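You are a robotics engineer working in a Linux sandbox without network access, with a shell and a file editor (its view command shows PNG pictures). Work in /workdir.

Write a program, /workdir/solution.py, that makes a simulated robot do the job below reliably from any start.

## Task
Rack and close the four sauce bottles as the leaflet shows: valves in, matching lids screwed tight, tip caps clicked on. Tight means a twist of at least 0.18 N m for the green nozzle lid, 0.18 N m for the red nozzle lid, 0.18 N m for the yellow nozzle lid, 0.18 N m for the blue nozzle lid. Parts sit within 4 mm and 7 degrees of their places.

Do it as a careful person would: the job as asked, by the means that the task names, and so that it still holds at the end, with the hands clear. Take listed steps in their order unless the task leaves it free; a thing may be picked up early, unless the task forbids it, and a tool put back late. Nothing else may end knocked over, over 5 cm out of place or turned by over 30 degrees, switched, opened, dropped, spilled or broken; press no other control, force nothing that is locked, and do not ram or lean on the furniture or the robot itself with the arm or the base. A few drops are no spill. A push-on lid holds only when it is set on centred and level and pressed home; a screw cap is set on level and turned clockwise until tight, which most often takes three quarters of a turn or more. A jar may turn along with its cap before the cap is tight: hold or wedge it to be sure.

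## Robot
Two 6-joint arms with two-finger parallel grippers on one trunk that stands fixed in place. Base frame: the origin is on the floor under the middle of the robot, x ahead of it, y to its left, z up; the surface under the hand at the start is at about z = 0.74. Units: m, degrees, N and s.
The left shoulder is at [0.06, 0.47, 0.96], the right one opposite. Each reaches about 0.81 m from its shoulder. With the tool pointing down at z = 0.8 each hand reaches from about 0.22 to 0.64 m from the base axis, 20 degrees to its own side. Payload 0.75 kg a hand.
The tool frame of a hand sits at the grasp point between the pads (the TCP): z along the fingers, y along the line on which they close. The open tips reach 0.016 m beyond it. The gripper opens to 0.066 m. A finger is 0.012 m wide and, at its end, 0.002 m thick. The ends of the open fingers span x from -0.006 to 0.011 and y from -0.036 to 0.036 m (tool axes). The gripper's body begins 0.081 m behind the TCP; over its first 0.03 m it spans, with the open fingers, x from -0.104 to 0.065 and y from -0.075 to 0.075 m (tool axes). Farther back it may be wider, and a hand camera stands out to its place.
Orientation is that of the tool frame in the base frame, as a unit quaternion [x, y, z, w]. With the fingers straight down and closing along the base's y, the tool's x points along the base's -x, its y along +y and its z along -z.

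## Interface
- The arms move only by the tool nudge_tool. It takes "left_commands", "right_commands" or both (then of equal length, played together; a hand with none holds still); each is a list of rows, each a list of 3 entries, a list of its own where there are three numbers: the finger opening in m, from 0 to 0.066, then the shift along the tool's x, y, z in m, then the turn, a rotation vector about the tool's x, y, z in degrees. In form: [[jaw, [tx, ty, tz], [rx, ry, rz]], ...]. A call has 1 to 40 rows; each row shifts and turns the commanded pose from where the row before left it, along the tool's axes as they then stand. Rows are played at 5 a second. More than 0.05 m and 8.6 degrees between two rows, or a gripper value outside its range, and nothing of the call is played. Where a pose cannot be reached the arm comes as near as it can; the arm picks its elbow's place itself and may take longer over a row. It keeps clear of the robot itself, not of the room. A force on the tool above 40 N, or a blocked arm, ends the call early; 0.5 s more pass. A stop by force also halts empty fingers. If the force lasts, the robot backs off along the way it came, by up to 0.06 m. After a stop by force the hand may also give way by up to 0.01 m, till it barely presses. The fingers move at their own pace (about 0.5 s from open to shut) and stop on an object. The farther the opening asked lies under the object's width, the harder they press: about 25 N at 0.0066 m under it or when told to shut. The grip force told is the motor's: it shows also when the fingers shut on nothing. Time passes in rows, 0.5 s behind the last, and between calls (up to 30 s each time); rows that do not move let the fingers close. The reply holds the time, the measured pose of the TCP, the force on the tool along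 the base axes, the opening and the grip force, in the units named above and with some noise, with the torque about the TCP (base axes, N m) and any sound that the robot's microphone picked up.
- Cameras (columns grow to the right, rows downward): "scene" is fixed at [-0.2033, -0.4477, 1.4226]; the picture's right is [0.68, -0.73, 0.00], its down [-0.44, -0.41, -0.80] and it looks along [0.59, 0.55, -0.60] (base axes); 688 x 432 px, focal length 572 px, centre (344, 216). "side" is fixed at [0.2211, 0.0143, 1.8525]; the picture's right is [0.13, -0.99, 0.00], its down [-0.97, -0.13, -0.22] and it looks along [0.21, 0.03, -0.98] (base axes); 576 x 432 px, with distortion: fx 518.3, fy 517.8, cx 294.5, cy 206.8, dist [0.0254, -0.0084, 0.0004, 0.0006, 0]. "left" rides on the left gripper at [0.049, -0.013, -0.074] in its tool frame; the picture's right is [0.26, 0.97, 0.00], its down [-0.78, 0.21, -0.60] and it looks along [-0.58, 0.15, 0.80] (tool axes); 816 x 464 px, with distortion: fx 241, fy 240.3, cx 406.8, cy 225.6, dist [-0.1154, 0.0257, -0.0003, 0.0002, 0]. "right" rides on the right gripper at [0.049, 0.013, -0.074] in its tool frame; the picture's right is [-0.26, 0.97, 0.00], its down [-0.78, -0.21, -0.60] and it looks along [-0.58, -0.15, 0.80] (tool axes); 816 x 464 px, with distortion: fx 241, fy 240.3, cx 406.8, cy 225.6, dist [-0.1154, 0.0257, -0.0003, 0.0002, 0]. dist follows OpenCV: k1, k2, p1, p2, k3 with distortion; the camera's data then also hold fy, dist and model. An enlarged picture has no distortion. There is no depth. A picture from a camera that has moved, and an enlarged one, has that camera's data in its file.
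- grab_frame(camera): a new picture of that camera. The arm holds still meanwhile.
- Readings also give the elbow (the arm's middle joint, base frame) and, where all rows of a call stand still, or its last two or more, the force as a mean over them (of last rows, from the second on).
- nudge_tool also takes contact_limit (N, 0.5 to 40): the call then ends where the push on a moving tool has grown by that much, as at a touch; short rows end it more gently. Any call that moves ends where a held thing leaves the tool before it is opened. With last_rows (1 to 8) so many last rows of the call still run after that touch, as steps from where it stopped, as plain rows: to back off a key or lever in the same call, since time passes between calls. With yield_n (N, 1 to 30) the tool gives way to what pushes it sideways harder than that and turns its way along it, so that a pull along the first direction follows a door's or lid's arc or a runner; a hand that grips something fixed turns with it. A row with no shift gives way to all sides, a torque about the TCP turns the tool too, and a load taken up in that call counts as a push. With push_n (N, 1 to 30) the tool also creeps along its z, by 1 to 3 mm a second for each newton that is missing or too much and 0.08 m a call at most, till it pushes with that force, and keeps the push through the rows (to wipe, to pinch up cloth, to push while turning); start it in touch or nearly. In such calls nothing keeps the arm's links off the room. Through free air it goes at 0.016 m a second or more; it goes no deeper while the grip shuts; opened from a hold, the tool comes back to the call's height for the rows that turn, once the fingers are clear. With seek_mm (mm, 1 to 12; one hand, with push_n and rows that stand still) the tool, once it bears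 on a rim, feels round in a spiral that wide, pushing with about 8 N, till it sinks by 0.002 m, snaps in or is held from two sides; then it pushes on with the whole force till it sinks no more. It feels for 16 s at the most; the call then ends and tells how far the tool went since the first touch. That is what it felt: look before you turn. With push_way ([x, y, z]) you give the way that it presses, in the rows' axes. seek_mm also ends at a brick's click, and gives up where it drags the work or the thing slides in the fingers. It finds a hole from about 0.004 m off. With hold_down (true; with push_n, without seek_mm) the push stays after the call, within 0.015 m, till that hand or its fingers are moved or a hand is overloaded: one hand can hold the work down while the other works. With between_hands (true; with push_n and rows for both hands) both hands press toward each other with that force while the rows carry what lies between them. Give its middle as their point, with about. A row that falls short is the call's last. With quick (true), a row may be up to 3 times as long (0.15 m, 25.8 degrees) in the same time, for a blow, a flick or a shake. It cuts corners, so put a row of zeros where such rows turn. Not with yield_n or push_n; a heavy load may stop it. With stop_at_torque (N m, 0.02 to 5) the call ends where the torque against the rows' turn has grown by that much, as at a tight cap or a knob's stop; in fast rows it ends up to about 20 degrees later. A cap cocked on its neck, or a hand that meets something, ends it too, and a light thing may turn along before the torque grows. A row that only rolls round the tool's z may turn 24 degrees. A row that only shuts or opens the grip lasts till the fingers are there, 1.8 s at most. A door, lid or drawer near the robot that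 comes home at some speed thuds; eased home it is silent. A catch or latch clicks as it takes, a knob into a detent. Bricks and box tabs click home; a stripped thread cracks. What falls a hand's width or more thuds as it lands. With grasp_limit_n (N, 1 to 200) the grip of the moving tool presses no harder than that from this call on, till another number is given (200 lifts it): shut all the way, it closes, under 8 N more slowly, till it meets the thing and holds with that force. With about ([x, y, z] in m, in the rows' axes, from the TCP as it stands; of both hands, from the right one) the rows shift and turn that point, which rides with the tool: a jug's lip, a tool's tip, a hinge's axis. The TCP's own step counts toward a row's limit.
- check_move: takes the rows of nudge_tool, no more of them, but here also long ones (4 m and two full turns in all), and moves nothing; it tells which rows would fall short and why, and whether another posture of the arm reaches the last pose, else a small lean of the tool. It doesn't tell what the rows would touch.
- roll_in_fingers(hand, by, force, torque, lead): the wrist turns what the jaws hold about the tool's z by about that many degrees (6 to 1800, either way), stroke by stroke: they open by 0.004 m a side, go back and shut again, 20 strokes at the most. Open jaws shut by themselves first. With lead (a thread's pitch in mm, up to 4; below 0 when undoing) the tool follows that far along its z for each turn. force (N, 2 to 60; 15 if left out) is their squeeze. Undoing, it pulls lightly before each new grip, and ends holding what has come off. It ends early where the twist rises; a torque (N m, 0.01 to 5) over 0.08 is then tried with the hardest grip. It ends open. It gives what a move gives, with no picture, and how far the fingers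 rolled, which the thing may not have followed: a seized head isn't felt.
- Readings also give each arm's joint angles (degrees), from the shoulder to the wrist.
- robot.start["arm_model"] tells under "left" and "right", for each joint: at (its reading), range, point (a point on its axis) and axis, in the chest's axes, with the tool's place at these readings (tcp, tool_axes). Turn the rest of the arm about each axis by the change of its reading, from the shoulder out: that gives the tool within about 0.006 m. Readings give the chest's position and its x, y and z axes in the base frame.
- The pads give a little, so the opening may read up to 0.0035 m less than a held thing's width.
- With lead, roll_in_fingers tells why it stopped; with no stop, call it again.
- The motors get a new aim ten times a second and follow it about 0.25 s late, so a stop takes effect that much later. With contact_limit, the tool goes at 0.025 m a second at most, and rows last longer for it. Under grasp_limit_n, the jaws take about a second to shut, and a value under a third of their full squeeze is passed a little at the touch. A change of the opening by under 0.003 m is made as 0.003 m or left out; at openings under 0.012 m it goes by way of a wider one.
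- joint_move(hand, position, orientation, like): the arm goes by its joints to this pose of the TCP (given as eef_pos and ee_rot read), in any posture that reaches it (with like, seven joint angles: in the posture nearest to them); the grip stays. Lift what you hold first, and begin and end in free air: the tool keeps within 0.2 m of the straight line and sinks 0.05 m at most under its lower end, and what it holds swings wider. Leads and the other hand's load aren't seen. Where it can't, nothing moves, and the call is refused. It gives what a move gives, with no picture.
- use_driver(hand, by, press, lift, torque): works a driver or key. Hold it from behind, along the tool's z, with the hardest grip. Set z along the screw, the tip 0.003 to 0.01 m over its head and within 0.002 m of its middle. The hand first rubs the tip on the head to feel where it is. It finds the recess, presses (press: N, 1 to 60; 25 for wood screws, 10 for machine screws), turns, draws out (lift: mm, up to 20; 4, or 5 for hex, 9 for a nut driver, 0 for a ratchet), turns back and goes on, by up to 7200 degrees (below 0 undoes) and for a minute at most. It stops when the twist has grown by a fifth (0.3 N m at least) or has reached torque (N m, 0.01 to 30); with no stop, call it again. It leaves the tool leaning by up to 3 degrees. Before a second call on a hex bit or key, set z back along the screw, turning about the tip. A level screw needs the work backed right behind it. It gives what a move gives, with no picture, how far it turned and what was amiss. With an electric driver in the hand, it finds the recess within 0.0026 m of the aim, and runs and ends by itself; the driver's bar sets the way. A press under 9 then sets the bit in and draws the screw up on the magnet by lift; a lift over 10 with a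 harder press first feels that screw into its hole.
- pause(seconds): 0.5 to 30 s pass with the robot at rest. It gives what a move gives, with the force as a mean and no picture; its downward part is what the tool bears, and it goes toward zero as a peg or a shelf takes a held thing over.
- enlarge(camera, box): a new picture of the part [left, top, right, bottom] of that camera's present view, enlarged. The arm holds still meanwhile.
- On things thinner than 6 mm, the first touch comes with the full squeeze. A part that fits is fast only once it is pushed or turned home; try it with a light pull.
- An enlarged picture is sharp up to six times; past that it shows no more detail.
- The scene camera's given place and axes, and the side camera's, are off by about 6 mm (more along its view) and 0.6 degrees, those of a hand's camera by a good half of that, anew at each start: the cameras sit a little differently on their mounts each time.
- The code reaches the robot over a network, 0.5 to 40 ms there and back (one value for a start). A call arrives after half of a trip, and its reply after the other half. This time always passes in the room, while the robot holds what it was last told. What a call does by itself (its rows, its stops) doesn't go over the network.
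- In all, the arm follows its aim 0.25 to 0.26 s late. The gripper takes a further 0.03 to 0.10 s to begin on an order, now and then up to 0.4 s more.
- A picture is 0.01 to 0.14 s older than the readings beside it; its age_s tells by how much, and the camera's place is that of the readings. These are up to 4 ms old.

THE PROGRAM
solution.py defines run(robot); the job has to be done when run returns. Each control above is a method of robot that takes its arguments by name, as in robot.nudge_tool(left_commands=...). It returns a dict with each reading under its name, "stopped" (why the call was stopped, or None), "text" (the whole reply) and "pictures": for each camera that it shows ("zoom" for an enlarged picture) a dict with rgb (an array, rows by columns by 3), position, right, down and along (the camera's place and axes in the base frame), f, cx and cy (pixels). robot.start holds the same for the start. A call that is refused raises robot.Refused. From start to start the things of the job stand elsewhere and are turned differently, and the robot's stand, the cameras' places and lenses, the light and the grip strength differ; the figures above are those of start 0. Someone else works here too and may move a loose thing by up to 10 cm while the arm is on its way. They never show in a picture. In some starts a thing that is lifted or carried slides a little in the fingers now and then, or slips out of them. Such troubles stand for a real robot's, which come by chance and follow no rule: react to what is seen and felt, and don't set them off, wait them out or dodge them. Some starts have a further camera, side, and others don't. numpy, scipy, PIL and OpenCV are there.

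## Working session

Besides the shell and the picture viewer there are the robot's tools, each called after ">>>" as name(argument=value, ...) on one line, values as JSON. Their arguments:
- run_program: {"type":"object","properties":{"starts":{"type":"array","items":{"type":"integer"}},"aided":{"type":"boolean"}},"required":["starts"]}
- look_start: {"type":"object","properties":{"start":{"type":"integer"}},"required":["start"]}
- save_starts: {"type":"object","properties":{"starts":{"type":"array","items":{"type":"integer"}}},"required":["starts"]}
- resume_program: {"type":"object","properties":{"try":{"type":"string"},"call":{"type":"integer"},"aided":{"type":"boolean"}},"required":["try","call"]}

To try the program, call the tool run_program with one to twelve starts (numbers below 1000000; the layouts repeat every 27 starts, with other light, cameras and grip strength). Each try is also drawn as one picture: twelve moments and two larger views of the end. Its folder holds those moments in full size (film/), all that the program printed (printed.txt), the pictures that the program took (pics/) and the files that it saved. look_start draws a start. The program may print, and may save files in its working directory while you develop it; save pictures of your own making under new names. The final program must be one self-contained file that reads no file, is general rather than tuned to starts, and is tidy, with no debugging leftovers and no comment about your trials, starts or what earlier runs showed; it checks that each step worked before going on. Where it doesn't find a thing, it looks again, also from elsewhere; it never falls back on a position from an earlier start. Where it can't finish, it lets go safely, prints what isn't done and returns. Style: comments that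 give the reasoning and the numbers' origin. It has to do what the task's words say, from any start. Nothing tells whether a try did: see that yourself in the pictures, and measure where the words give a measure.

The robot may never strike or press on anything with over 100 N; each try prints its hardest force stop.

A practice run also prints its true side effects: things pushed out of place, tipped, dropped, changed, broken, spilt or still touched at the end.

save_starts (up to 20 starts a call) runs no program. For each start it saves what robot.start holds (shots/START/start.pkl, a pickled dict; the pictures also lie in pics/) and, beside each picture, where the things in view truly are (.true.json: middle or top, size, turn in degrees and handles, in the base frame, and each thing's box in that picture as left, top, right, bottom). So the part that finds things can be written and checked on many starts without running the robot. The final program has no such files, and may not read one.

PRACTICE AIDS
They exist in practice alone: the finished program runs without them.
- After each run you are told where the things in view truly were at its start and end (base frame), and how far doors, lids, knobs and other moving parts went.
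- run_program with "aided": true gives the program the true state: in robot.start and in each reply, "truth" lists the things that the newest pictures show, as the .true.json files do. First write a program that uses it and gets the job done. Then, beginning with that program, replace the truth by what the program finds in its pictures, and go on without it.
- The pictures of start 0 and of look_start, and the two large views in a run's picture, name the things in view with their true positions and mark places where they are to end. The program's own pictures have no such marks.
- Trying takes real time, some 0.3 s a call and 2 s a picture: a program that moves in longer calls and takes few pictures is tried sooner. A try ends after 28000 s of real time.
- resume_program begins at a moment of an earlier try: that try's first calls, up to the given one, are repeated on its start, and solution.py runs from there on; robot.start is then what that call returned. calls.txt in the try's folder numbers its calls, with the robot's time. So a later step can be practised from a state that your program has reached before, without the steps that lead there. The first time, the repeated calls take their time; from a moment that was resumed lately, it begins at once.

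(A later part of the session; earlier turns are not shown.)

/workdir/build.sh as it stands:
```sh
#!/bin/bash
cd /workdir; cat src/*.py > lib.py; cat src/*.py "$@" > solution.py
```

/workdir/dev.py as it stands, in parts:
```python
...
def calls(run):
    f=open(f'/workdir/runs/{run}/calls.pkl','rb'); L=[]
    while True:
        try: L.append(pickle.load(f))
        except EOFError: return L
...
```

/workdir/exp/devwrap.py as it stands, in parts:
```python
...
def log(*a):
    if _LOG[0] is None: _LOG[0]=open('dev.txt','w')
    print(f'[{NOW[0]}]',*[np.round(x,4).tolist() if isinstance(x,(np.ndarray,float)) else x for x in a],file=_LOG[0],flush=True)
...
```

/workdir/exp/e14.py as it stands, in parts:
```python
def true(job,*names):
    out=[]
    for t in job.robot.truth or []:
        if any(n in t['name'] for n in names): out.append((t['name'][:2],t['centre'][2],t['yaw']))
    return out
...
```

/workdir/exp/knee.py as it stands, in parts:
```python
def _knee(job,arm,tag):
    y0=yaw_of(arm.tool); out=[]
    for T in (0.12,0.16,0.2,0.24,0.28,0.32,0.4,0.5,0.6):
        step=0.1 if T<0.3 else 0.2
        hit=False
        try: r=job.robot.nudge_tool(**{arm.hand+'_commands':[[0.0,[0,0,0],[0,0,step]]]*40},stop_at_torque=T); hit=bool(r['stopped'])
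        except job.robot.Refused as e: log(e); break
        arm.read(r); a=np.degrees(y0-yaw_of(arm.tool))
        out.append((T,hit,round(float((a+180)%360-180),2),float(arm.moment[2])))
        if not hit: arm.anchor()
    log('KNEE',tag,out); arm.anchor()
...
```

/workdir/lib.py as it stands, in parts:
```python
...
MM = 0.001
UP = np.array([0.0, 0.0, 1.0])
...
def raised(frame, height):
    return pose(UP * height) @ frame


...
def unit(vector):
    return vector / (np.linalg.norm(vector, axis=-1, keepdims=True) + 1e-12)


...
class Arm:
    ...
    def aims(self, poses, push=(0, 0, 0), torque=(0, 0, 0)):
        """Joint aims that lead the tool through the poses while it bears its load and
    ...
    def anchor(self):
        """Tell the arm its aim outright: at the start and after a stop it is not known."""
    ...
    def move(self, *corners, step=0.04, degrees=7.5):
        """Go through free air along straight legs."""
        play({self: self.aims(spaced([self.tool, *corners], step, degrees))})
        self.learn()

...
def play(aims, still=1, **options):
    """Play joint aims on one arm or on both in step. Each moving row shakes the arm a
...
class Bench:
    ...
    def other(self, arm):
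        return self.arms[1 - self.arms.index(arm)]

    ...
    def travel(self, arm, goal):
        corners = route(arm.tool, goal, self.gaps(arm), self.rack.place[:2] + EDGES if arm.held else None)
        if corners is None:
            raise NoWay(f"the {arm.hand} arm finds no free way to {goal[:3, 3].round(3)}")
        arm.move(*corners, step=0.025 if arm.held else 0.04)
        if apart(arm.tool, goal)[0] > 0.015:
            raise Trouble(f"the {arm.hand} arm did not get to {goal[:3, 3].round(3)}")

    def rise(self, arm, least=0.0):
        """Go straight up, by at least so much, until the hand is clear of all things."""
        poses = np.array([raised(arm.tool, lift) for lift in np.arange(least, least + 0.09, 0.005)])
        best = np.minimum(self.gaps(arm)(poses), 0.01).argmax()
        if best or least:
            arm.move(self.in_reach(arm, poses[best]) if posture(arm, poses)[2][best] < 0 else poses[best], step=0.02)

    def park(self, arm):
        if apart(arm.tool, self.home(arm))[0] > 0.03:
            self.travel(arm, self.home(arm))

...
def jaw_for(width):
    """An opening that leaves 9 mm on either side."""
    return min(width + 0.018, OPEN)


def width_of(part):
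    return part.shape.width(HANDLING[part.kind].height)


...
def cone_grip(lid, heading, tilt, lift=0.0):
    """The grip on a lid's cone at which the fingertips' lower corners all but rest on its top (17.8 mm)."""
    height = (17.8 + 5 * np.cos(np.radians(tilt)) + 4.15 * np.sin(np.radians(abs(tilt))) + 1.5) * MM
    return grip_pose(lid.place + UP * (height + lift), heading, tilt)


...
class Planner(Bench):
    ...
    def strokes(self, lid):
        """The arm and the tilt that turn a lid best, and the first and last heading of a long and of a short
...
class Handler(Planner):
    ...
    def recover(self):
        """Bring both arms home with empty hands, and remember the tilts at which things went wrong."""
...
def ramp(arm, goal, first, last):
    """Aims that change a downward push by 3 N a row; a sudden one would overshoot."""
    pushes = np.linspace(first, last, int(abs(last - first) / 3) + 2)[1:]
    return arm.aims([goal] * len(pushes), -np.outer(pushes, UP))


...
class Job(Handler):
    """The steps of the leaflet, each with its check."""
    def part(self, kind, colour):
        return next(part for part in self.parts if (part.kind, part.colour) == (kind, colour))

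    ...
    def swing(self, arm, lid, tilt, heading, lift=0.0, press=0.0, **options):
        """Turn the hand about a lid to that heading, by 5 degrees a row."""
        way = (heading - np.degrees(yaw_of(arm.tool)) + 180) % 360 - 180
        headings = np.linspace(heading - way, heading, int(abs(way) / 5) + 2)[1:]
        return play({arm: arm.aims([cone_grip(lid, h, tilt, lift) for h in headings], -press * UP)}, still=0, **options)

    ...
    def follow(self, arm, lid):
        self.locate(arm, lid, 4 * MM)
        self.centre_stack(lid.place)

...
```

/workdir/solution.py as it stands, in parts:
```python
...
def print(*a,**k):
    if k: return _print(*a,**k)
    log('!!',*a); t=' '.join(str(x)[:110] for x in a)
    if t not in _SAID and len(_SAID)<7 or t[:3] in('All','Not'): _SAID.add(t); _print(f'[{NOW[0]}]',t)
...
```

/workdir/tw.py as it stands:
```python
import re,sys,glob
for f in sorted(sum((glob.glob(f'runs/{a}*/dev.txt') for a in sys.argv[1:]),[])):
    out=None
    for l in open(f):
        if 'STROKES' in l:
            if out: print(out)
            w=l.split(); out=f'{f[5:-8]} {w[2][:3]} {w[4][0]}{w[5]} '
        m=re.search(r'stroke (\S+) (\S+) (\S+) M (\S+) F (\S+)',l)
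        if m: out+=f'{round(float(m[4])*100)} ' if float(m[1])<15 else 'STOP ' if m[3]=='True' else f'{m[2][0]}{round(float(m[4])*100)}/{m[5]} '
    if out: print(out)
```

>>> run_program(starts=[70,57,58,66,68,52])

```text
start 70: the program ran to its end; ended at 1882 s after 1035 calls; force stops 0; side effects: none; picture: runs/041_start70/film.png
truly, at the start (base frame, m): black bottle plate middle [0.492, -0.018, 0.745], turned -92.0 degrees; mint sauce bottle middle [0.401, 0.359, 0.807], turned -59.0 degrees; drip valve middle [0.481, 0.274, 0.751], turned 95.0 degrees; red wine jus bottle middle [0.395, 0.092, 0.807], turned -137.0 degrees; drip valve middle [0.669, 0.339, 0.751], turned -54.0 degrees; mustard bottle middle [0.687, 0.212, 0.807], turned -100.0 degrees; drip valve middle [0.709, -0.29, 0.751], turned -150.0 degrees; aioli bottle middle [0.558, 0.331, 0.807], turned 58.0 degrees; drip valve middle [0.429, -0.356, 0.751], turned 18.0 degrees; green nozzle lid middle [0.525, -0.306, 0.767], turned -79.0 degrees; green tip cap middle [0.538, -0.239, 0.75], turned -60.0 degrees; red nozzle lid middle [0.604, -0.322, 0.767], turned -94.0 degrees; red tip cap middle [0.42, -0.09, 0.75], turned -125.0 degrees; yellow nozzle lid middle [0.39, -0.274, 0.767], turned 27.0 degrees; yellow tip cap middle [0.714, -0.345, 0.75], turned 128.0 degrees; blue nozzle lid middle [0.608, -0.253, 0.767], turned -87.0 degrees
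truly, at the end (base frame, m): black bottle plate middle [0.612, -0.015, 0.797], turned -90.0 degrees; mint sauce bottle middle [0.612, 0.093, 0.817], turned 93.0 degrees; drip valve middle [0.612, 0.021, 0.886], turned -129.0 degrees; red wine jus bottle middle [0.612, 0.021, 0.817], turned 63.0 degrees; drip valve middle [0.611, 0.093, 0.886], turned 92.0 degrees; mustard bottle middle [0.612, -0.05, 0.817], turned -31.0 degrees; drip valve middle [0.612, -0.05, 0.886], turned 83.0 degrees; aioli bottle middle [0.613, -0.123, 0.817], turned 4.0 degrees; drip valve middle [0.612, -0.122, 0.886], turned 156.0 degrees; green nozzle lid middle [0.612, 0.093, 0.897], turned 131.0 degrees; green tip cap middle [0.612, 0.093, 0.924], turned -69.0 degrees; red nozzle lid middle [0.612, 0.021, 0.897], turned -42.0 degrees; red tip cap middle [0.612, 0.021, 0.924], turned -133.0 degrees; yellow nozzle lid middle [0.612, -0.05, 0.897], turned 47.0 degrees; yellow tip cap middle [0.612, -0.05, 0.924], turned 137.0 degrees; blue nozzle lid middle [0.613, -0.123, 0.897], turned -93.0 degrees
[200] a move was stopped: stopped in row 7 (right hand): the held thing left the tool; the commanded pose is now the
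[633] no longer where it was: red cap
[1035] All four bottles are racked and closed.

start 57: the program ran to its end; ended at 1300 s after 844 calls; force stops 0; side effects: none; picture: runs/041_start57/film.png
truly, at the start (base frame, m): black bottle plate middle [0.341, -0.063, 0.745], turned -89.0 degrees; mint sauce bottle middle [0.636, 0.3, 0.807], turned -156.0 degrees; drip valve middle [0.489, 0.179, 0.751], turned 51.0 degrees; red wine jus bottle middle [0.387, 0.271, 0.807], turned -91.0 degrees; drip valve middle [0.229, 0.282, 0.751], turned 139.0 degrees; mustard bottle middle [0.36, 0.164, 0.807], turned 5.0 degrees; drip valve middle [0.37, -0.388, 0.751], turned -69.0 degrees; aioli bottle middle [0.243, 0.126, 0.807], turned -46.0 degrees; drip valve middle [0.236, -0.319, 0.751], turned 78.0 degrees; green nozzle lid middle [0.413, -0.317, 0.767], turned 4.0 degrees; green tip cap middle [0.249, -0.091, 0.75], turned -13.0 degrees; red nozzle lid middle [0.484, -0.41, 0.767], turned 85.0 degrees; red tip cap middle [0.33, -0.274, 0.75], turned 102.0 degrees; yellow nozzle lid middle [0.247, -0.392, 0.767], turned -5.0 degrees; yellow tip cap middle [0.314, -0.355, 0.75], turned -171.0 degrees; blue nozzle lid middle [0.524, -0.32, 0.767], turned -92.0 degrees
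truly, at the end (base frame, m): black bottle plate middle [0.463, -0.066, 0.797], turned -90.0 degrees; mint sauce bottle middle [0.463, 0.043, 0.817], turned 54.0 degrees; drip valve middle [0.462, -0.03, 0.886], turned -13.0 degrees; red wine jus bottle middle [0.463, -0.03, 0.817], turned 168.0 degrees; drip valve middle [0.464, 0.043, 0.886], turned 96.0 degrees; mustard bottle middle [0.463, -0.101, 0.817], turned -70.0 degrees; drip valve middle [0.462, -0.101, 0.886], turned -47.0 degrees; aioli bottle middle [0.461, -0.175, 0.817], turned 126.0 degrees; drip valve middle [0.462, -0.175, 0.886], turned -20.0 degrees; green nozzle lid middle [0.463, 0.043, 0.897], turned -173.0 degrees; green tip cap middle [0.463, 0.043, 0.924], turned 77.0 degrees; red nozzle lid middle [0.463, -0.03, 0.897], turned 86.0 degrees; red tip cap middle [0.463, -0.03, 0.924], turned -8.0 degrees; yellow nozzle lid middle [0.463, -0.101, 0.897], turned 132.0 degrees; yellow tip cap middle [0.463, -0.101, 0.924], turned 159.0 degrees; blue nozzle lid middle [0.461, -0.175, 0.897], turned -89.0 degrees
[844] All four bottles are racked and closed.

start 58: the program ran to its end; ended at 1677 s after 944 calls; force stops 0; side effects: none; picture: runs/041_start58/film.png
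truly, at the start (base frame, m): black bottle plate middle [0.438, 0.035, 0.745], turned -90.0 degrees; mint sauce bottle middle [0.412, 0.379, 0.807], turned 107.0 degrees; drip valve middle [0.339, 0.077, 0.751], turned -138.0 degrees; red wine jus bottle middle [0.345, 0.193, 0.807], turned -7.0 degrees; drip valve middle [0.581, 0.383, 0.751], turned 136.0 degrees; mustard bottle middle [0.422, 0.278, 0.807], turned 90.0 degrees; drip valve middle [0.351, -0.18, 0.751], turned -65.0 degrees; aioli bottle middle [0.498, 0.365, 0.807], turned -116.0 degrees; drip valve middle [0.356, -0.052, 0.751], turned -173.0 degrees; green nozzle lid middle [0.489, -0.233, 0.767], turned -162.0 degrees; green tip cap middle [0.452, -0.292, 0.75], turned 172.0 degrees; red nozzle lid middle [0.577, -0.282, 0.767], turned 171.0 degrees; red tip cap middle [0.299, -0.098, 0.75], turned -123.0 degrees; yellow nozzle lid middle [0.7, -0.273, 0.767], turned 155.0 degrees; yellow tip cap middle [0.4, -0.304, 0.75], turned -104.0 degrees; blue nozzle lid middle [0.575, -0.196, 0.767], turned -99.0 degrees
truly, at the end (base frame, m): black bottle plate middle [0.562, 0.035, 0.797], turned -90.0 degrees; mint sauce bottle middle [0.562, 0.143, 0.817], turned -121.0 degrees; drip valve middle [0.563, 0.07, 0.886], turned 48.0 degrees; red wine jus bottle middle [0.562, 0.07, 0.817], turned -31.0 degrees; drip valve middle [0.563, 0.143, 0.886], turned -97.0 degrees; mustard bottle middle [0.563, -0.002, 0.817], turned -31.0 degrees; drip valve middle [0.563, -0.073, 0.886], turned -176.0 degrees; aioli bottle middle [0.562, -0.073, 0.817], turned 52.0 degrees; drip valve middle [0.563, -0.002, 0.886], turned 134.0 degrees; green nozzle lid middle [0.562, 0.143, 0.897], turned -119.0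 degrees; green tip cap middle [0.562, 0.143, 0.924], turned 142.0 degrees; red nozzle lid middle [0.562, 0.07, 0.897], turned -158.0 degrees; red tip cap middle [0.562, 0.07, 0.924], turned -43.0 degrees; yellow nozzle lid middle [0.563, -0.002, 0.897], turned -157.0 degrees; yellow tip cap middle [0.563, -0.002, 0.924], turned -24.0 degrees; blue nozzle lid middle [0.562, -0.073, 0.897], turned 160.0 degrees
[392] no longer where it was: yellow lid
[944] All four bottles are racked and closed.

start 66: the program ran to its end; ended at 1462 s after 839 calls; force stops 0; side effects: none; picture: runs/041_start66/film.png
truly, at the start (base frame, m): black bottle plate middle [0.447, 0.043, 0.745], turned -91.0 degrees; mint sauce bottle middle [0.644, 0.518, 0.807], turned 47.0 degrees; drip valve middle [0.484, 0.351, 0.751], turned -71.0 degrees; red wine jus bottle middle [0.56, 0.355, 0.807], turned -88.0 degrees; drip valve middle [0.405, 0.32, 0.751], turned 15.0 degrees; mustard bottle middle [0.342, 0.213, 0.807], turned 4.0 degrees; drip valve middle [0.365, -0.203, 0.751], turned 152.0 degrees; aioli bottle middle [0.447, 0.46, 0.807], turned -167.0 degrees; drip valve middle [0.331, -0.297, 0.751], turned 109.0 degrees; green nozzle lid middle [0.561, -0.249, 0.767], turned -112.0 degrees; green tip cap middle [0.365, -0.05, 0.75], turned 115.0 degrees; red nozzle lid middle [0.468, -0.242, 0.767], turned -158.0 degrees; red tip cap middle [0.322, 0.397, 0.75], turned 16.0 degrees; yellow nozzle lid middle [0.718, -0.208, 0.767], turned -40.0 degrees; yellow tip cap middle [0.366, 0.093, 0.75], turned 173.0 degrees; blue nozzle lid middle [0.606, -0.166, 0.767], turned 19.0 degrees
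truly, at the end (base frame, m): black bottle plate middle [0.563, 0.085, 0.797], turned -90.0 degrees; mint sauce bottle middle [0.562, 0.194, 0.817], turned -91.0 degrees; drip valve middle [0.564, 0.121, 0.886], turned -61.0 degrees; red wine jus bottle middle [0.565, 0.121, 0.817], turned 134.0 degrees; drip valve middle [0.562, 0.049, 0.886], turned 177.0 degrees; mustard bottle middle [0.562, 0.048, 0.817], turned -27.0 degrees; drip valve middle [0.563, 0.194, 0.886], turned 152.0 degrees; aioli bottle middle [0.563, -0.022, 0.817], turned -21.0 degrees; drip valve middle [0.563, -0.022, 0.886], turned -46.0 degrees; green nozzle lid middle [0.562, 0.194, 0.897], turned 62.0 degrees; green tip cap middle [0.562, 0.194, 0.924], turned 145.0 degrees; red nozzle lid middle [0.565, 0.121, 0.897], turned 57.0 degrees; yellow nozzle lid middle [0.562, 0.048, 0.897], turned 90.0 degrees; yellow tip cap middle [0.562, 0.048, 0.924], turned 92.0 degrees; blue nozzle lid middle [0.563, -0.022, 0.897], turned 98.0 degrees; blue tip cap middle [0.563, -0.022, 0.924], turned 5.0 degrees
[839] All four bottles are racked and closed.

start 68: the program ran to its end; ended at 1549 s after 894 calls; force stops 0; side effects: none; picture: runs/041_start68/film.png
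truly, at the start (base frame, m): black bottle plate middle [0.439, -0.031, 0.745], turned -88.0 degrees; mint sauce bottle middle [0.345, 0.176, 0.807], turned 155.0 degrees; drip valve middle [0.516, 0.349, 0.751], turned 127.0 degrees; red wine jus bottle middle [0.454, 0.271, 0.807], turned 11.0 degrees; drip valve middle [0.369, 0.382, 0.751], turned -158.0 degrees; mustard bottle middle [0.583, 0.265, 0.807], turned -71.0 degrees; drip valve middle [0.53, -0.278, 0.751], turned -98.0 degrees; aioli bottle middle [0.327, 0.306, 0.807], turned -165.0 degrees; drip valve middle [0.341, -0.273, 0.751], turned -99.0 degrees; green nozzle lid middle [0.44, -0.302, 0.767], turned 132.0 degrees; green tip cap middle [0.364, -0.348, 0.75], turned 83.0 degrees; red nozzle lid middle [0.598, -0.313, 0.767], turned -85.0 degrees; red tip cap middle [0.464, 0.213, 0.75], turned 83.0 degrees; yellow nozzle lid middle [0.723, -0.33, 0.767], turned 105.0 degrees; yellow tip cap middle [0.349, 0.024, 0.75], turned 177.0 degrees; blue nozzle lid middle [0.352, -0.146, 0.767], turned -4.0 degrees
truly, at the end (base frame, m): black bottle plate middle [0.562, -0.016, 0.797], turned -90.0 degrees; mint sauce bottle middle [0.562, 0.093, 0.817], turned 148.0 degrees; drip valve middle [0.562, 0.092, 0.886], turned -72.0 degrees; red wine jus bottle middle [0.562, 0.022, 0.817], turned -99.0 degrees; drip valve middle [0.563, -0.124, 0.886], turned 169.0 degrees; mustard bottle middle [0.562, -0.052, 0.817], turned 92.0 degrees; drip valve middle [0.562, 0.022, 0.886], turned 36.0 degrees; aioli bottle middle [0.562, -0.125, 0.817], turned 126.0 degrees; drip valve middle [0.562, -0.052, 0.886], turned -101.0 degrees; green nozzle lid middle [0.562, 0.093, 0.897], turned 167.0 degrees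; green tip cap middle [0.562, 0.093, 0.924], turned -76.0 degrees; red nozzle lid middle [0.562, 0.022, 0.897], turned -133.0 degrees; red tip cap middle [0.562, 0.022, 0.924], turned 3.0 degrees; yellow nozzle lid middle [0.562, -0.052, 0.897], turned -150.0 degrees; yellow tip cap middle [0.562, -0.052, 0.924], turned -163.0 degrees; blue nozzle lid middle [0.562, -0.125, 0.897], turned -57.0 degrees
[563] no longer where it was: blue lid
[894] All four bottles are racked and closed.

start 52: the program ran to its end; ended at 1682 s after 976 calls; force stops 0; side effects: none; picture: runs/041_start52/film.png
truly, at the start (base frame, m): black bottle plate middle [0.438, -0.015, 0.745], turned -90.0 degrees; mint sauce bottle middle [0.63, 0.334, 0.807], turned 169.0 degrees; drip valve middle [0.425, 0.27, 0.751], turned 63.0 degrees; red wine jus bottle middle [0.51, 0.285, 0.807], turned -44.0 degrees; drip valve middle [0.412, 0.37, 0.751], turned 68.0 degrees; mustard bottle middle [0.609, 0.21, 0.807], turned -84.0 degrees; drip valve middle [0.359, -0.219, 0.751], turned -170.0 degrees; aioli bottle middle [0.341, 0.077, 0.807], turned -15.0 degrees; drip valve middle [0.425, -0.334, 0.751], turned -74.0 degrees; green nozzle lid middle [0.468, -0.251, 0.767], turned -23.0 degrees; green tip cap middle [0.372, -0.086, 0.75], turned -107.0 degrees; red nozzle lid middle [0.622, -0.343, 0.767], turned -102.0 degrees; red tip cap middle [0.53, -0.234, 0.75], turned 145.0 degrees; yellow nozzle lid middle [0.329, -0.335, 0.767], turned -115.0 degrees; yellow tip cap middle [0.546, -0.312, 0.75], turned 126.0 degrees; blue nozzle lid middle [0.736, -0.278, 0.767], turned 161.0 degrees
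truly, at the end (base frame, m): black bottle plate middle [0.562, -0.015, 0.797], turned -90.0 degrees; mint sauce bottle middle [0.563, 0.093, 0.817], turned 31.0 degrees; drip valve middle [0.563, 0.021, 0.886], turned 172.0 degrees; red wine jus bottle middle [0.563, 0.021, 0.817], turned -174.0 degrees; drip valve middle [0.563, 0.093, 0.886], turned -77.0 degrees; mustard bottle middle [0.563, -0.051, 0.817], turned 38.0 degrees; drip valve middle [0.564, -0.052, 0.886], turned 32.0 degrees; aioli bottle middle [0.561, -0.123, 0.817], turned -172.0 degrees; drip valve middle [0.561, -0.124, 0.886], turned 45.0 degrees; green nozzle lid middle [0.563, 0.093, 0.897], turned 42.0 degrees; green tip cap middle [0.563, 0.093, 0.924], turned -57.0 degrees; red nozzle lid middle [0.563, 0.021, 0.897], turned -160.0 degrees; red tip cap middle [0.563, 0.021, 0.924], turned 117.0 degrees; yellow nozzle lid middle [0.563, -0.051, 0.897], turned 101.0 degrees; yellow tip cap middle [0.563, -0.051, 0.924], turned -166.0 degrees; blue nozzle lid middle [0.561, -0.123, 0.897], turned 175.0 degrees
[707] no longer where it was: blue lid
[976] All four bottles are racked and closed.
```

```bash
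cd /workdir; python3 tw.py 041; grep -h "!!\|END" runs/041*/dev.txt | cut -c1-160; sed -n '/^\[1[89][0-9]\]/,/^\[26[0-9]\]/p' runs/041_start70/dev.txt | cut -c1-170 | head -70
```

```text
041_start52 red l45 25 24 26 27 25 24 g21/29 g46/35 g41/32 g42/34 STOP f42/33 f53/32 
041_start52 yel r40 24 25 23 21 21 30 g38/31 g37/32 g36/30 g42/31 STOP f42/31 f39/32 
041_start52 gre l40 30 23 22 23 g16/28 g24/29 STOP f39/30 f33/29 
041_start52 blu r30 20 20 20 20 41 g8/25 STOP f35/33 f33/31 
041_start57 red r20 14 8 10 13 37 g28/32 STOP f20/32 f22/29 
041_start57 yel r5 6 6 3 7 19 STOP f24/30 f23/30 
041_start57 gre l20 9 9 -3 11 18 STOP f32/31 f29/30 
041_start57 blu r5 3 3 5 1 14 g22/30 STOP f22/27 f32/29 
041_start58 red l40 17 12 10 16 27 STOP f42/27 f43/28 
041_start58 gre l25 8 14 9 12 27 g21/31 STOP f26/30 f25/27 
041_start58 blu r40 14 15 14 15 16 36 g34/32 STOP f35/30 f35/31 
041_start58 yel l35 9 8 0 9 9 9 12 -1 8 10 3 -1 31 STOP f35/30 f27/35 
041_start66 red l25 18 15 14 16 30 STOP f25/32 f29/34 
041_start66 yel l35 15 17 8 18 16 21 39 STOP f9/30 f26/31 
041_start66 gre l15 12 7 13 7 22 STOP f35/31 f32/29 
041_start66 blu r45 17 15 14 16 17 30 STOP f34/31 f37/31 
041_start68 red l45 19 19 13 23 17 18 35 STOP f34/33 f33/33 
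041_start68 yel r40 3 18 21 16 14 37 STOP f33/33 f36/32 
041_start68 gre l40 18 21 22 23 32 STOP f24/33 f35/31 
041_start68 blu r30 17 16 13 16 20 STOP f27/29 f30/28 
041_start70 red l50 12 8 13 10 14 10 9 8 17 11 STOP f34/29 f34/33 
041_start70 yel r45 13 14 19 19 17 14 13 25 STOP f40/29 f31/33 
041_start70 gre l45 16 14 11 13 13 9 29 STOP f32/29 f30/34 
041_start70 blu r40 14 19 20 17 17 32 STOP f19/32 f33/32 
[707] !! no longer where it was: blue lid
[976] !! All four bottles are racked and closed.
[976] END cpu 89 real 2049
[844] !! All four bottles are racked and closed.
[844] END cpu 90 real 1613
[392] !! no longer where it was: yellow lid
[944] !! All four bottles are racked and closed.
[944] END cpu 90 real 2024
[839] !! All four bottles are racked and closed.
[839] END cpu 82 real 1769
[563] !! no longer where it was: blue lid
[894] !! All four bottles are racked and closed.
[894] END cpu 88 real 1845
[200] !! a move was stopped: stopped in row 7 (right hand): the held thing left the tool; the commanded pose is now the measured one
[633] !! no longer where it was: red cap
[1035] !! All four bottles are racked and closed.
[1035] END cpu 107 real 2188
[180]   settle 2 [0.3, -0.7, 0.2]
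[181]   grasped w 41.0 sq 20.3 pad-part [-0.0, -0.6, 126.7]
[183]   look l blue bottle held 0.72 647 [-0.4, 1.0, 0.6, 0.5, 0.2, 0.0]
[186]   look l blue bottle held 0.7 631 [-0.0, -0.0, -0.0, -0.0, 0.0, -0.0]
[186]   lower from [-0.4, -1.8, 21.9]
[187]   lowered [1.1, -2.4, 1.4] [-0.2, 0.6, 6.1]
[190]   look l blue bottle  0.68 616 [-0.8, -0.0, -0.3, -0.1, -0.1, -0.0]
[190]   stands blue bottle [412.1, 0.5, 741.1]
[190] FETCH blue bottle [412.1, 0.5, 741.1] angle 0 right tilt 30 30 h 10 20 room 14.0 to [611.7, -125.7, 875.0]
[193]   look r blue bottle  0.73 351 [-0.5, -0.2, -0.8, -0.1, -0.1, -0.0]
[193]   stands blue bottle [411.7, 0.2, 740.3]
[195]   look r blue bottle  0.72 645 [0.3, 0.1, 0.0, -0.0, -0.2, -0.0]
[195]   stands blue bottle [411.9, 0.3, 740.3]
[196]   settle 1 [-0.0, -0.4, -0.1]
[197]   grasped w 41.6 sq 21.1 pad-part [-0.1, 0.0, 126.0]
[199]   look r blue bottle held 0.73 657 [-0.2, 0.9, -0.2, 0.3, -0.2, 0.0]
[200] !! a move was stopped: stopped in row 7 (right hand): the held thing left the tool; the commanded pose is now the measured one
[200] RECOVER
[205] checkpoint bottleblue
[205] ===== bottle blue cpu 39 real 334
[205] SEEK bottle [('blue bottle', 0)]
[221]   cand blue bottle []
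[221] EXAMINE blue bottle [394.1, -130.2, 740.0] [90]
[225]    match 0 0 [378.2, -184.7, 740.7] 0.18 133
[225]    match 90 -151 [401.9, -134.0, 741.7] 0.59 529
[225]    match 90 -151 [401.9, -134.0, 741.7] 0.59 529
[225]    match 90 -151 [401.9, -134.0, 741.7] 0.59 528
[225]    match 90 27 [424.7, -121.6, 741.6] 0.51 463
[228]    match 0 0 [378.6, -181.8, 740.5] 0.1 76
[228]    match 90 -151 [400.9, -134.5, 739.4] 0.71 470
[228]    match 90 -151 [400.9, -134.5, 739.4] 0.71 470
[228]    match 90 -151 [400.9, -134.5, 739.4] 0.71 470
[228]    match 90 29 [424.2, -121.8, 740.1] 0.52 399
[228]   examined True 90 [400.9, -134.5, 739.4] -151
[228] STAND UP blue bottle 90
[228] FETCH blue bottle [400.9, -134.5, 739.4] angle 90 right tilt -40 50 h -151 -40 room 15.0 to [451.6, -157.7, 795.0]
[230]   look r blue bottle  0.74 304 [0.3, -0.0, -0.1, -0.0, -0.7, -0.2]
[230]   stands blue bottle [400.6, -134.6, 739.3]
[232]   look r blue bottle  0.72 322 [-1.2, -0.3, 0.9, 0.0, -0.1, 0.3]
[232]   stands blue bottle [401.5, -133.7, 740.2]
[233]   settle 1 [-0.3, -0.8, -0.5]
[234]   grasped w 54.0 sq 21.0 pad-part [10.2, 5.0, 27.1]
[236]   look r blue bottle held 0.68 306 [-0.3, -0.2, -0.7, -0.1, 0.1, 0.0]
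[239]   look r blue bottle held 0.76 341 [0.7, 0.3, 0.5, -0.1, 0.1, -0.0]
[239]   lower from [-0.3, -2.8, 39.6]
[240]   lowered [1.2, -0.8, 0.6] [-6.4, -7.9, 4.6]
[242] EXAMINE blue bottle [451.6, -157.7, 740.0] [90]
[246]    match 0 0 [453.1, -158.9, 741.7] 0.8 675
[246]    match 90 116 [467.2, -187.7, 742.3] 0.3 206
[246]    match 90 116 [467.2, -187.8, 742.3] 0.31 213
[246]    match 90 -47 [485.4, -193.1, 741.9] 0.32 212
[246]    match 90 -64 [474.0, -201.6, 741.8] 0.33 218
[249]    match 0 0 [452.7, -157.8, 741.1] 0.76 687
[249]    match 90 116 [467.3, -187.5, 740.3] 0.17 156
[249]    match 90 116 [467.4, -187.2, 740.2] 0.16 146
[249]    match 90 -46 [484.6, -192.2, 742.1] 0.21 191
[249]    match 90 -62 [473.8, -201.3, 740.7] 0.2 176
[249]   examined True 0 [452.7, -157.8, 741.1] 0
[249] FETCH blue bottle [452.7, -157.8, 741.1] angle 0 right tilt 30 30 h -20 20 room 14.0 to [611.7, -125.7, 875.0]
[251]   look r blue bottle  0.73 355 [-0.4, -0.4, -0.4, -0.0, -0.2, 0.0]
[251]   stands blue bottle [452.2, -158.0, 740.7]
[253]   look r blue bottle  0.7 632 [-0.1, -0.4, -0.4, 0.0, -0.2, 0.0]
[253]   stands blue bottle [452.0, -158.4, 740.3]
[255]   settle 2 [0.8, -0.4, 0.0]
[256]   grasped w 41.7 sq 21.4 pad-part [0.7, -0.4, 126.1]
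[258]   look r blue bottle held 0.71 642 [-0.1, 0.8, 0.1, 0.4, -0.1, 0.0]
[260]   look r blue bottle held 0.71 636 [-0.1, -0.0, 0.1, -0.0, -0.0, -0.0]
```

View /workdir/runs/041_start70/film.png

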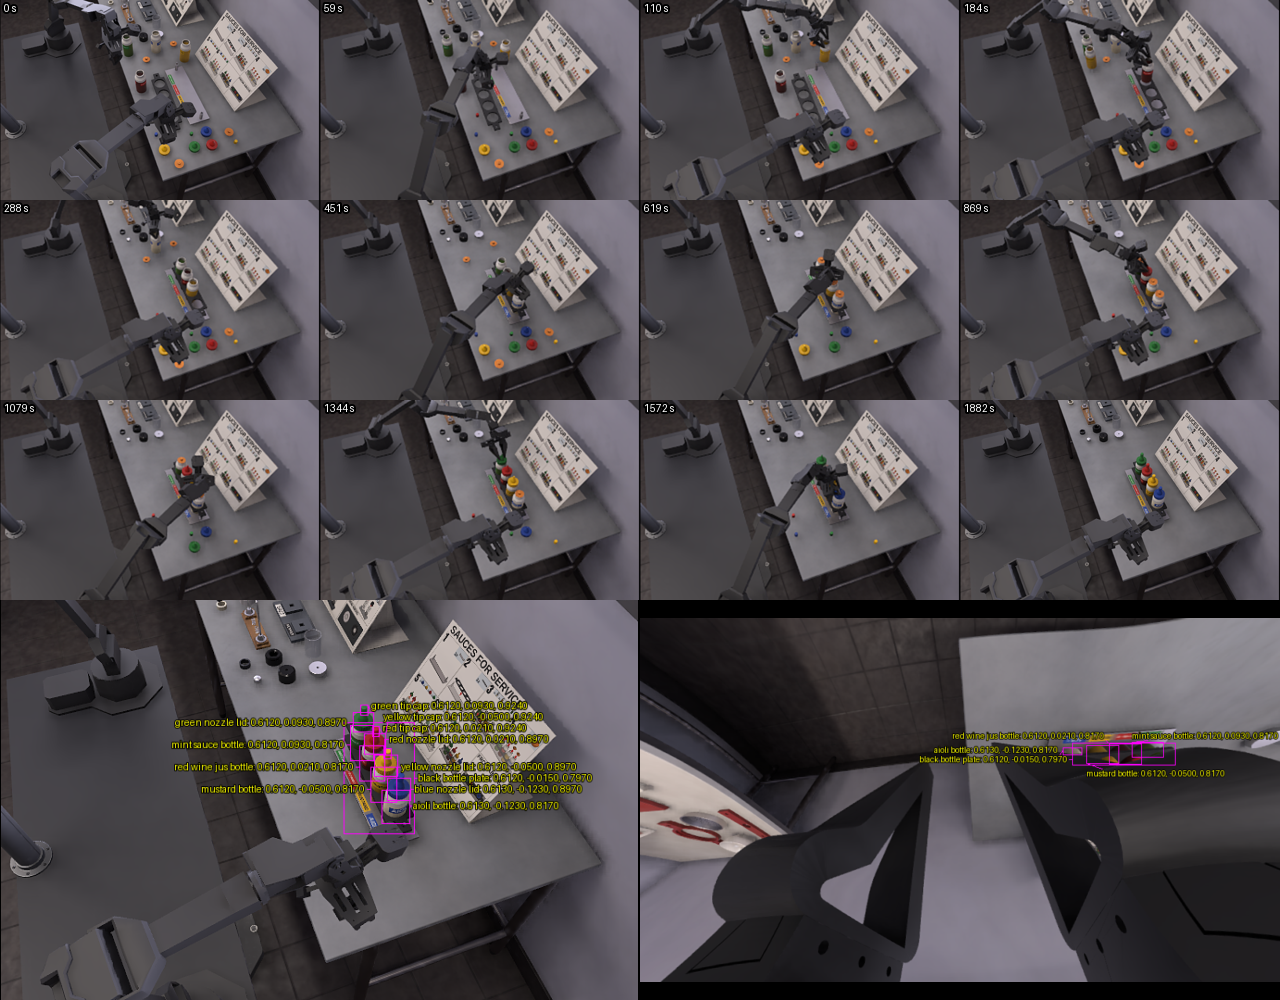

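```bash
cd /workdir && ls runs/041_start52/job_cap*key runs/041_start57/job_cap*key; sed -i "s/^KNEES=.*/KNEES=('yellow','red','green')/; s/for T in (0.12,0.16,0.2,0.24,0.28,0.32,0.4,0.5,0.6)/for T in (0.1,0.12,0.14,0.16,0.18,0.2,0.22,0.24,0.26,0.28,0.3,0.34,0.4,0.45)/; s/step=0.1 if T<0.3 else 0.2/step=0.07 if T<0.25 else 0.12/" exp/knee.py; ./build.sh exp/devwrap.py exp/hooks.py exp/knee.py
```

```text
runs/041_start52/job_capblue_950.key
runs/041_start52/job_capgreen_919.key
runs/041_start52/job_capred_836.key
runs/041_start52/job_capyellow_881.key
runs/041_start57/job_capblue_815.key
runs/041_start57/job_capgreen_789.key
runs/041_start57/job_capred_742.key
runs/041_start57/job_capyellow_763.key
```

>>> resume_program(try="041_start52", call=836)

```text
start 52: the program ran to its end; ended at 2068 s after 158 calls; force stops 0; side effects: none; picture: runs/042_start52/film.png
truly, at the start (base frame, m): black bottle plate middle [0.438, -0.015, 0.745], turned -90.0 degrees; mint sauce bottle middle [0.63, 0.334, 0.807], turned 169.0 degrees; drip valve middle [0.425, 0.27, 0.751], turned 63.0 degrees; red wine jus bottle middle [0.51, 0.285, 0.807], turned -44.0 degrees; drip valve middle [0.412, 0.37, 0.751], turned 68.0 degrees; mustard bottle middle [0.609, 0.21, 0.807], turned -84.0 degrees; drip valve middle [0.359, -0.219, 0.751], turned -170.0 degrees; aioli bottle middle [0.341, 0.077, 0.807], turned -15.0 degrees; drip valve middle [0.425, -0.334, 0.751], turned -74.0 degrees; green nozzle lid middle [0.468, -0.251, 0.767], turned -23.0 degrees; green tip cap middle [0.372, -0.086, 0.75], turned -107.0 degrees; red nozzle lid middle [0.622, -0.343, 0.767], turned -102.0 degrees; red tip cap middle [0.53, -0.234, 0.75], turned 145.0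 degrees; yellow nozzle lid middle [0.329, -0.335, 0.767], turned -115.0 degrees; yellow tip cap middle [0.546, -0.312, 0.75], turned 126.0 degrees; blue nozzle lid middle [0.736, -0.278, 0.767], turned 161.0 degrees
truly, at the end (base frame, m): black bottle plate middle [0.563, -0.015, 0.797], turned -90.0 degrees; mint sauce bottle middle [0.322, -0.139, 0.807], turned 64.0 degrees; drip valve middle [0.427, -0.137, 0.876], turned 148.0 degrees; red wine jus bottle middle [0.427, -0.138, 0.807], turned 163.0 degrees; drip valve middle [0.322, -0.139, 0.876], turned -46.0 degrees; mustard bottle middle [0.351, 0.064, 0.807], turned 148.0 degrees; drip valve middle [0.352, 0.065, 0.876], turned 140.0 degrees; aioli bottle middle [0.561, -0.122, 0.817], turned -172.0 degrees; drip valve middle [0.561, -0.123, 0.886], turned 46.0 degrees; green nozzle lid middle [0.322, -0.139, 0.887], turned 71.0 degrees; green tip cap middle [0.372, -0.086, 0.75], turned -107.0 degrees; red nozzle lid middle [0.427, -0.138, 0.887], turned 174.0 degrees; red tip cap middle [0.53, -0.234, 0.75], turned 145.0 degrees; yellow nozzle lid middle [0.351, 0.064, 0.887], turned -153.0 degrees; yellow tip cap middle [0.546, -0.312, 0.75], turned 126.0 degrees; blue nozzle lid middle [0.561, -0.122, 0.897], turned 175.0 degrees
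[990] the left arm finds no free way to [0.36 0.42 1.09]
[994] Not done: green bottle, red bottle, yellow bottle, green valve, red valve, yellow valve, green cap, red cap, y
```

```bash
cd /workdir && grep -E "MEASURE|KNEE|holder|undo w|gap|!!|Error" runs/042_start52/dev.txt | cut -c1-700
```

```text
[836] MEASURE yellow right 45.0 [0.3561, 0.0717, 0.74] 0.0146 0
[858] holder w 0.054
[858] gap 0.0116 -60
[865] undo w 0.05
[882] KNEE yellow [(0.1, True, 0.1, 0.0), (0.12, True, 0.16, 0.0), (0.14, True, 0.26, 0.03), (0.16, True, 0.42, 0.01), (0.18, True, 0.58, -0.01), (0.2, True, 0.69, 0.01), (0.22, True, 1.1, -0.01), (0.24, True, 1.36, -0.01), (0.26, True, 1.62, 0.05), (0.28, True, 2.03, 0.03), (0.3, True, 2.55, -0.02), (0.34, False, 4.4, 0.45), (0.4, False, 6.57, 0.34), (0.45, False, 9.64, 0.19)]
[888] MEASURE red left 60.0 [0.4361, -0.1283, 0.74] 0.0057 1
[909] holder w 0.0542
[909] gap 0.0119 90
[919] undo w 0.05
[935] KNEE red [(0.1, True, 0.0, -0.06), (0.12, True, 0.09, 0.02), (0.14, True, 0.18, -0.04), (0.16, True, 0.34, 0.02), (0.18, True, 0.34, -0.04), (0.2, True, 0.59, -0.01), (0.22, True, 0.67, -0.04), (0.24, True, 1.17, -0.01), (0.26, True, 1.33, 0.02), (0.28, True, 1.66, -0.02), (0.3, True, 1.98, -0.07), (0.34, True, 2.32, -0.01), (0.4, False, 3.78, 0.46), (0.45, False, 5.64, 0.48)]
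[941] MEASURE green left 45.0 [0.3361, -0.1483, 0.74] 0.0035 1
[963] holder w 0.0545
[963] gap 0.0142 150
[970] undo w 0.0495
[985] KNEE green [(0.1, True, 0.11, -0.01), (0.12, True, 0.22, 0.02), (0.14, True, 0.47, 0.04), (0.16, True, 0.58, 0.01), (0.18, True, 0.83, 0.02), (0.2, True, 0.94, 0.0), (0.22, True, 1.06, -0.01), (0.24, True, 1.41, 0.03), (0.26, True, 1.88, 0.05), (0.28, True, 2.36, 0.01), (0.3, True, 2.58, -0.01), (0.34, True, 3.19, 0.0), (0.4, True, 3.77, 0.03), (0.45, False, 4.71, 0.55)]
[990] !! the left arm finds no free way to [0.36 0.42 1.09]
[994] !! Not done: green bottle, red bottle, yellow bottle, green valve, red valve, yellow valve, green cap, red cap, yellow cap, blue cap
```

```bash
cd /workdir && ls shots/0 shots/0/pics 2>/dev/null | head -20; python3 - <<'E'
import json,glob
f=glob.glob('shots/0/**/*left*.true.json',recursive=True)[0]
d=json.load(open(f)); print(type(d)); print(json.dumps(d)[:900])
E
grep -l truth runs/*/solution.py | head -3; python3 - <<'E'
import pickle,glob
for d in sorted(glob.glob('runs/*/calls.pkl')):
    f=open(d,'rb'); n,name,k,q,t=pickle.load(f)
    if 'truth' in q: print(d, q['truth'][:2] if isinstance(q['truth'],list) else q['truth']); break
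E
```

```text
shots/0:
pics
start.pkl

shots/0/pics:
000_left.json
000_left.png
000_left.true.json
000_right.json
000_right.png
000_right.true.json
000_scene.json
000_scene.png
000_scene.true.json
000_side.json
000_side.png
000_side.true.json
<class 'dict'>
{"time_s": 0.0, "things": [{"name": "black bottle plate", "centre": [0.417, 0.021, 0.745], "size": [0.356, 0.072, 0.01], "yaw": -90.0, "tilt": 0, "foot_top_z": [0.74, 0.75], "box": [236, 139, 455, 216]}, {"name": "mint sauce bottle", "centre": [0.587, 0.31, 0.807], "size": [0.055, 0.055, 0.134], "yaw": -117.0, "tilt": 0, "foot_top_z": [0.74, 0.874], "box": [458, 265, 492, 331]}, {"name": "drip valve", "centre": [0.318, 0.231, 0.751], "size": [0.041, 0.041, 0.022], "yaw": -141.0, "tilt": 0, "foot_top_z": [0.74, 0.762], "box": [478, 140, 504, 166]}, {"name": "red wine jus bottle", "centre": [0.341, 0.347, 0.807], "size": [0.055, 0.055, 0.134], "yaw": 67.0, "tilt": 0, "foot_top_z": [0.74, 0.874], "box": [526, 166, 603, 233]}, {"name": "drip valve", "centre": [0.77, 0.408, 0.751], "size": [0.041, 0.041, 0.022], "yaw": 109.0, "tilt": 0, "foot_top_z": [0.74, 0.762]}, {"name": "mustard bottle",
runs/004_start0/solution.py
runs/005_start0/solution.py
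runs/006_start0/solution.py
runs/008_start0/calls.pkl [{'name': 'black bottle plate', 'centre': [0.417, 0.021, 0.745], 'size': [0.356, 0.072, 0.01], 'yaw': -90.0, 'tilt': 0, 'foot_top_z': [0.74, 0.75]}, {'name': 'mint sauce bottle', 'centre': [0.587, 0.31, 0.807], 'size': [0.055, 0.055, 0.134], 'yaw': -117.0, 'tilt': 0, 'foot_top_z': [0.74, 0.874]}]
```

```bash
cd /workdir && cat > exp/more.py <<'E'

_NAME={'green':'mint','red':'red wine','yellow':'mustard','blue':'aioli'}
def _rel(job,colour):
    T=job.robot.truth; T=T['things'] if isinstance(T,dict) else T
    b=[t for t in T if t['name'].startswith(_NAME[colour]) and 'bottle' in t['name']]; l=[t for t in T if t['name']==colour+' nozzle lid']
    p=[t for t in T if 'plate' in t['name']]
    return (int((l[0]['yaw']-b[0]['yaw']+180)%360-180),int(b[0]['yaw']),b[0]['tilt'],p and p[0]['centre'][2]) if b and l else None
def _one(job,arm,lid,tilt,span,press,step=5,side=0.0):
    job.swing(arm,lid,tilt,span[0],5*MM); job.follow(arm,lid); before=_rel(job,lid.colour)
    grip=cone_grip(lid,span[0],tilt); play({arm:arm.aims([raised(grip,2*MM),grip],-2*UP)}); arm.grip(0.0,still=2)
    out=unit((lid.place-arm.chain.shoulder)*[1,1,0]); push=-press*UP+side*np.cross(UP,out)
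    try:
        play({arm:ramp(arm,grip,2,press)},still=0); f0=arm.force
        play({arm:arm.aims([cone_grip(lid,h,tilt) for h in np.linspace(*span,int(np.ptp(span)/step)+1)[1:]],push)},still=0); f1,m1=arm.force,arm.moment[2]
        play({arm:ramp(arm,arm.tool,press,1)},still=0)
        log('MORE',lid.colour,press,int(np.ptp(span)),step,side,'before',before,'F',round(np.linalg.norm(f0)),round(np.linalg.norm(f1)),f1,'M',m1)
    except Trouble as e: log('MORE',lid.colour,press,'before',before,str(e)); arm.anchor()
    arm.jaw=jaw_for(width_of(lid)); play({arm:arm.aims([arm.tool])})
def _series(job,colour,series):
    lid=job.part('lid',colour); arm,tilt,long,short=job.strokes(lid); job.park(job.other(arm)); arm.jaw=jaw_for(width_of(lid))
    job.travel(arm,cone_grip(lid,short.mean(),tilt,0.04)); job.follow(arm,lid); arm.move(cone_grip(lid,short.mean(),tilt,5*MM),step=0.015)
    for n,press,width,step,side in series:
        for _ in range(n): _one(job,arm,lid,tilt,short.mean()+np.array([0.5,-0.5])*min(width,np.ptp(long)),press,step,side)
    job.swing(arm,lid,tilt,short.mean(),5*MM); job.follow(arm,lid); log('MORE',colour,'end',_rel(job,colour)); job.rise(arm,0.02)
SERIES={'red':[(4,12,40,1.2,0),(6,26,40,1.2,0),(3,30,16,1.5,0),(3,33,16,1.5,0)],
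        'yellow':[(4,26,40,5,0),(4,30,16,1.5,0),(4,33,16,1.5,0)],
        'green':[(3,26,40,5,0),(3,26,40,5,3),(3,26,40,5,6)],
        'blue':[(4,26,40,5,0),(4,29,40,5,0),(4,32,40,5,0)]}
def _work(job):
    for colour,series in SERIES.items():
        try: _series(job,colour,series)
        except Trouble as e: print(e); job.recover()
    for arm in job.arms: job.park(arm)
Job.work=_work
E
./build.sh exp/devwrap.py exp/hooks.py exp/more.py
```

```text
(no output)
```

>>> resume_program(try="041_start52", call=836, aided=true)

```text
start 52: the program ran to its end; ended at 2249 s after 421 calls; force stops 8, the hardest at 40 N; side effects: none; picture: runs/043_start52/film.png
truly, at the start (base frame, m): black bottle plate middle [0.438, -0.015, 0.745], turned -90.0 degrees; mint sauce bottle middle [0.63, 0.334, 0.807], turned 169.0 degrees; drip valve middle [0.425, 0.27, 0.751], turned 63.0 degrees; red wine jus bottle middle [0.51, 0.285, 0.807], turned -44.0 degrees; drip valve middle [0.412, 0.37, 0.751], turned 68.0 degrees; mustard bottle middle [0.609, 0.21, 0.807], turned -84.0 degrees; drip valve middle [0.359, -0.219, 0.751], turned -170.0 degrees; aioli bottle middle [0.341, 0.077, 0.807], turned -15.0 degrees; drip valve middle [0.425, -0.334, 0.751], turned -74.0 degrees; green nozzle lid middle [0.468, -0.251, 0.767], turned -23.0 degrees; green tip cap middle [0.372, -0.086, 0.75], turned -107.0 degrees; red nozzle lid middle [0.622, -0.343, 0.767], turned -102.0 degrees; red tip cap middle [0.53, -0.234, 0.75], turned 145.0 degrees; yellow nozzle lid middle [0.329, -0.335, 0.767], turned -115.0 degrees; yellow tip cap middle [0.546, -0.312, 0.75], turned 126.0 degrees; blue nozzle lid middle [0.736, -0.278, 0.767], turned 161.0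 degrees
truly, at the end (base frame, m): black bottle plate middle [0.562, -0.015, 0.797], turned -90.0 degrees; mint sauce bottle middle [0.563, 0.094, 0.817], turned 120.0 degrees; red wine jus bottle middle [0.562, 0.022, 0.817], turned -45.0 degrees; mustard bottle middle [0.563, -0.05, 0.817], turned -103.0 degrees; aioli bottle middle [0.561, -0.124, 0.817], turned -73.0 degrees; green nozzle lid middle [0.563, 0.094, 0.897], turned 129.0 degrees; green tip cap middle [0.372, -0.086, 0.75], turned -107.0 degrees; red nozzle lid middle [0.562, 0.022, 0.897], turned -33.0 degrees; red tip cap middle [0.53, -0.234, 0.75], turned 145.0 degrees; yellow nozzle lid middle [0.563, -0.05, 0.897], turned -41.0 degrees; yellow tip cap middle [0.546, -0.312, 0.75], turned 126.0 degrees; blue nozzle lid middle [0.561, -0.124, 0.897], turned -88.0 degrees; blue tip cap middle [0.34, -0.01, 0.75], turned 149.0 degrees; top nut middle [0.38, 0.457, 0.749], turned -90.0 degrees; black mill head middle [0.468, 0.443, 0.757], turned -90.0 degrees; pepper grinding ring middle [0.363, 0.537, 0.748], turned -90.0 degrees
[1257] Not done: green cap, red cap, yellow cap, blue cap
```

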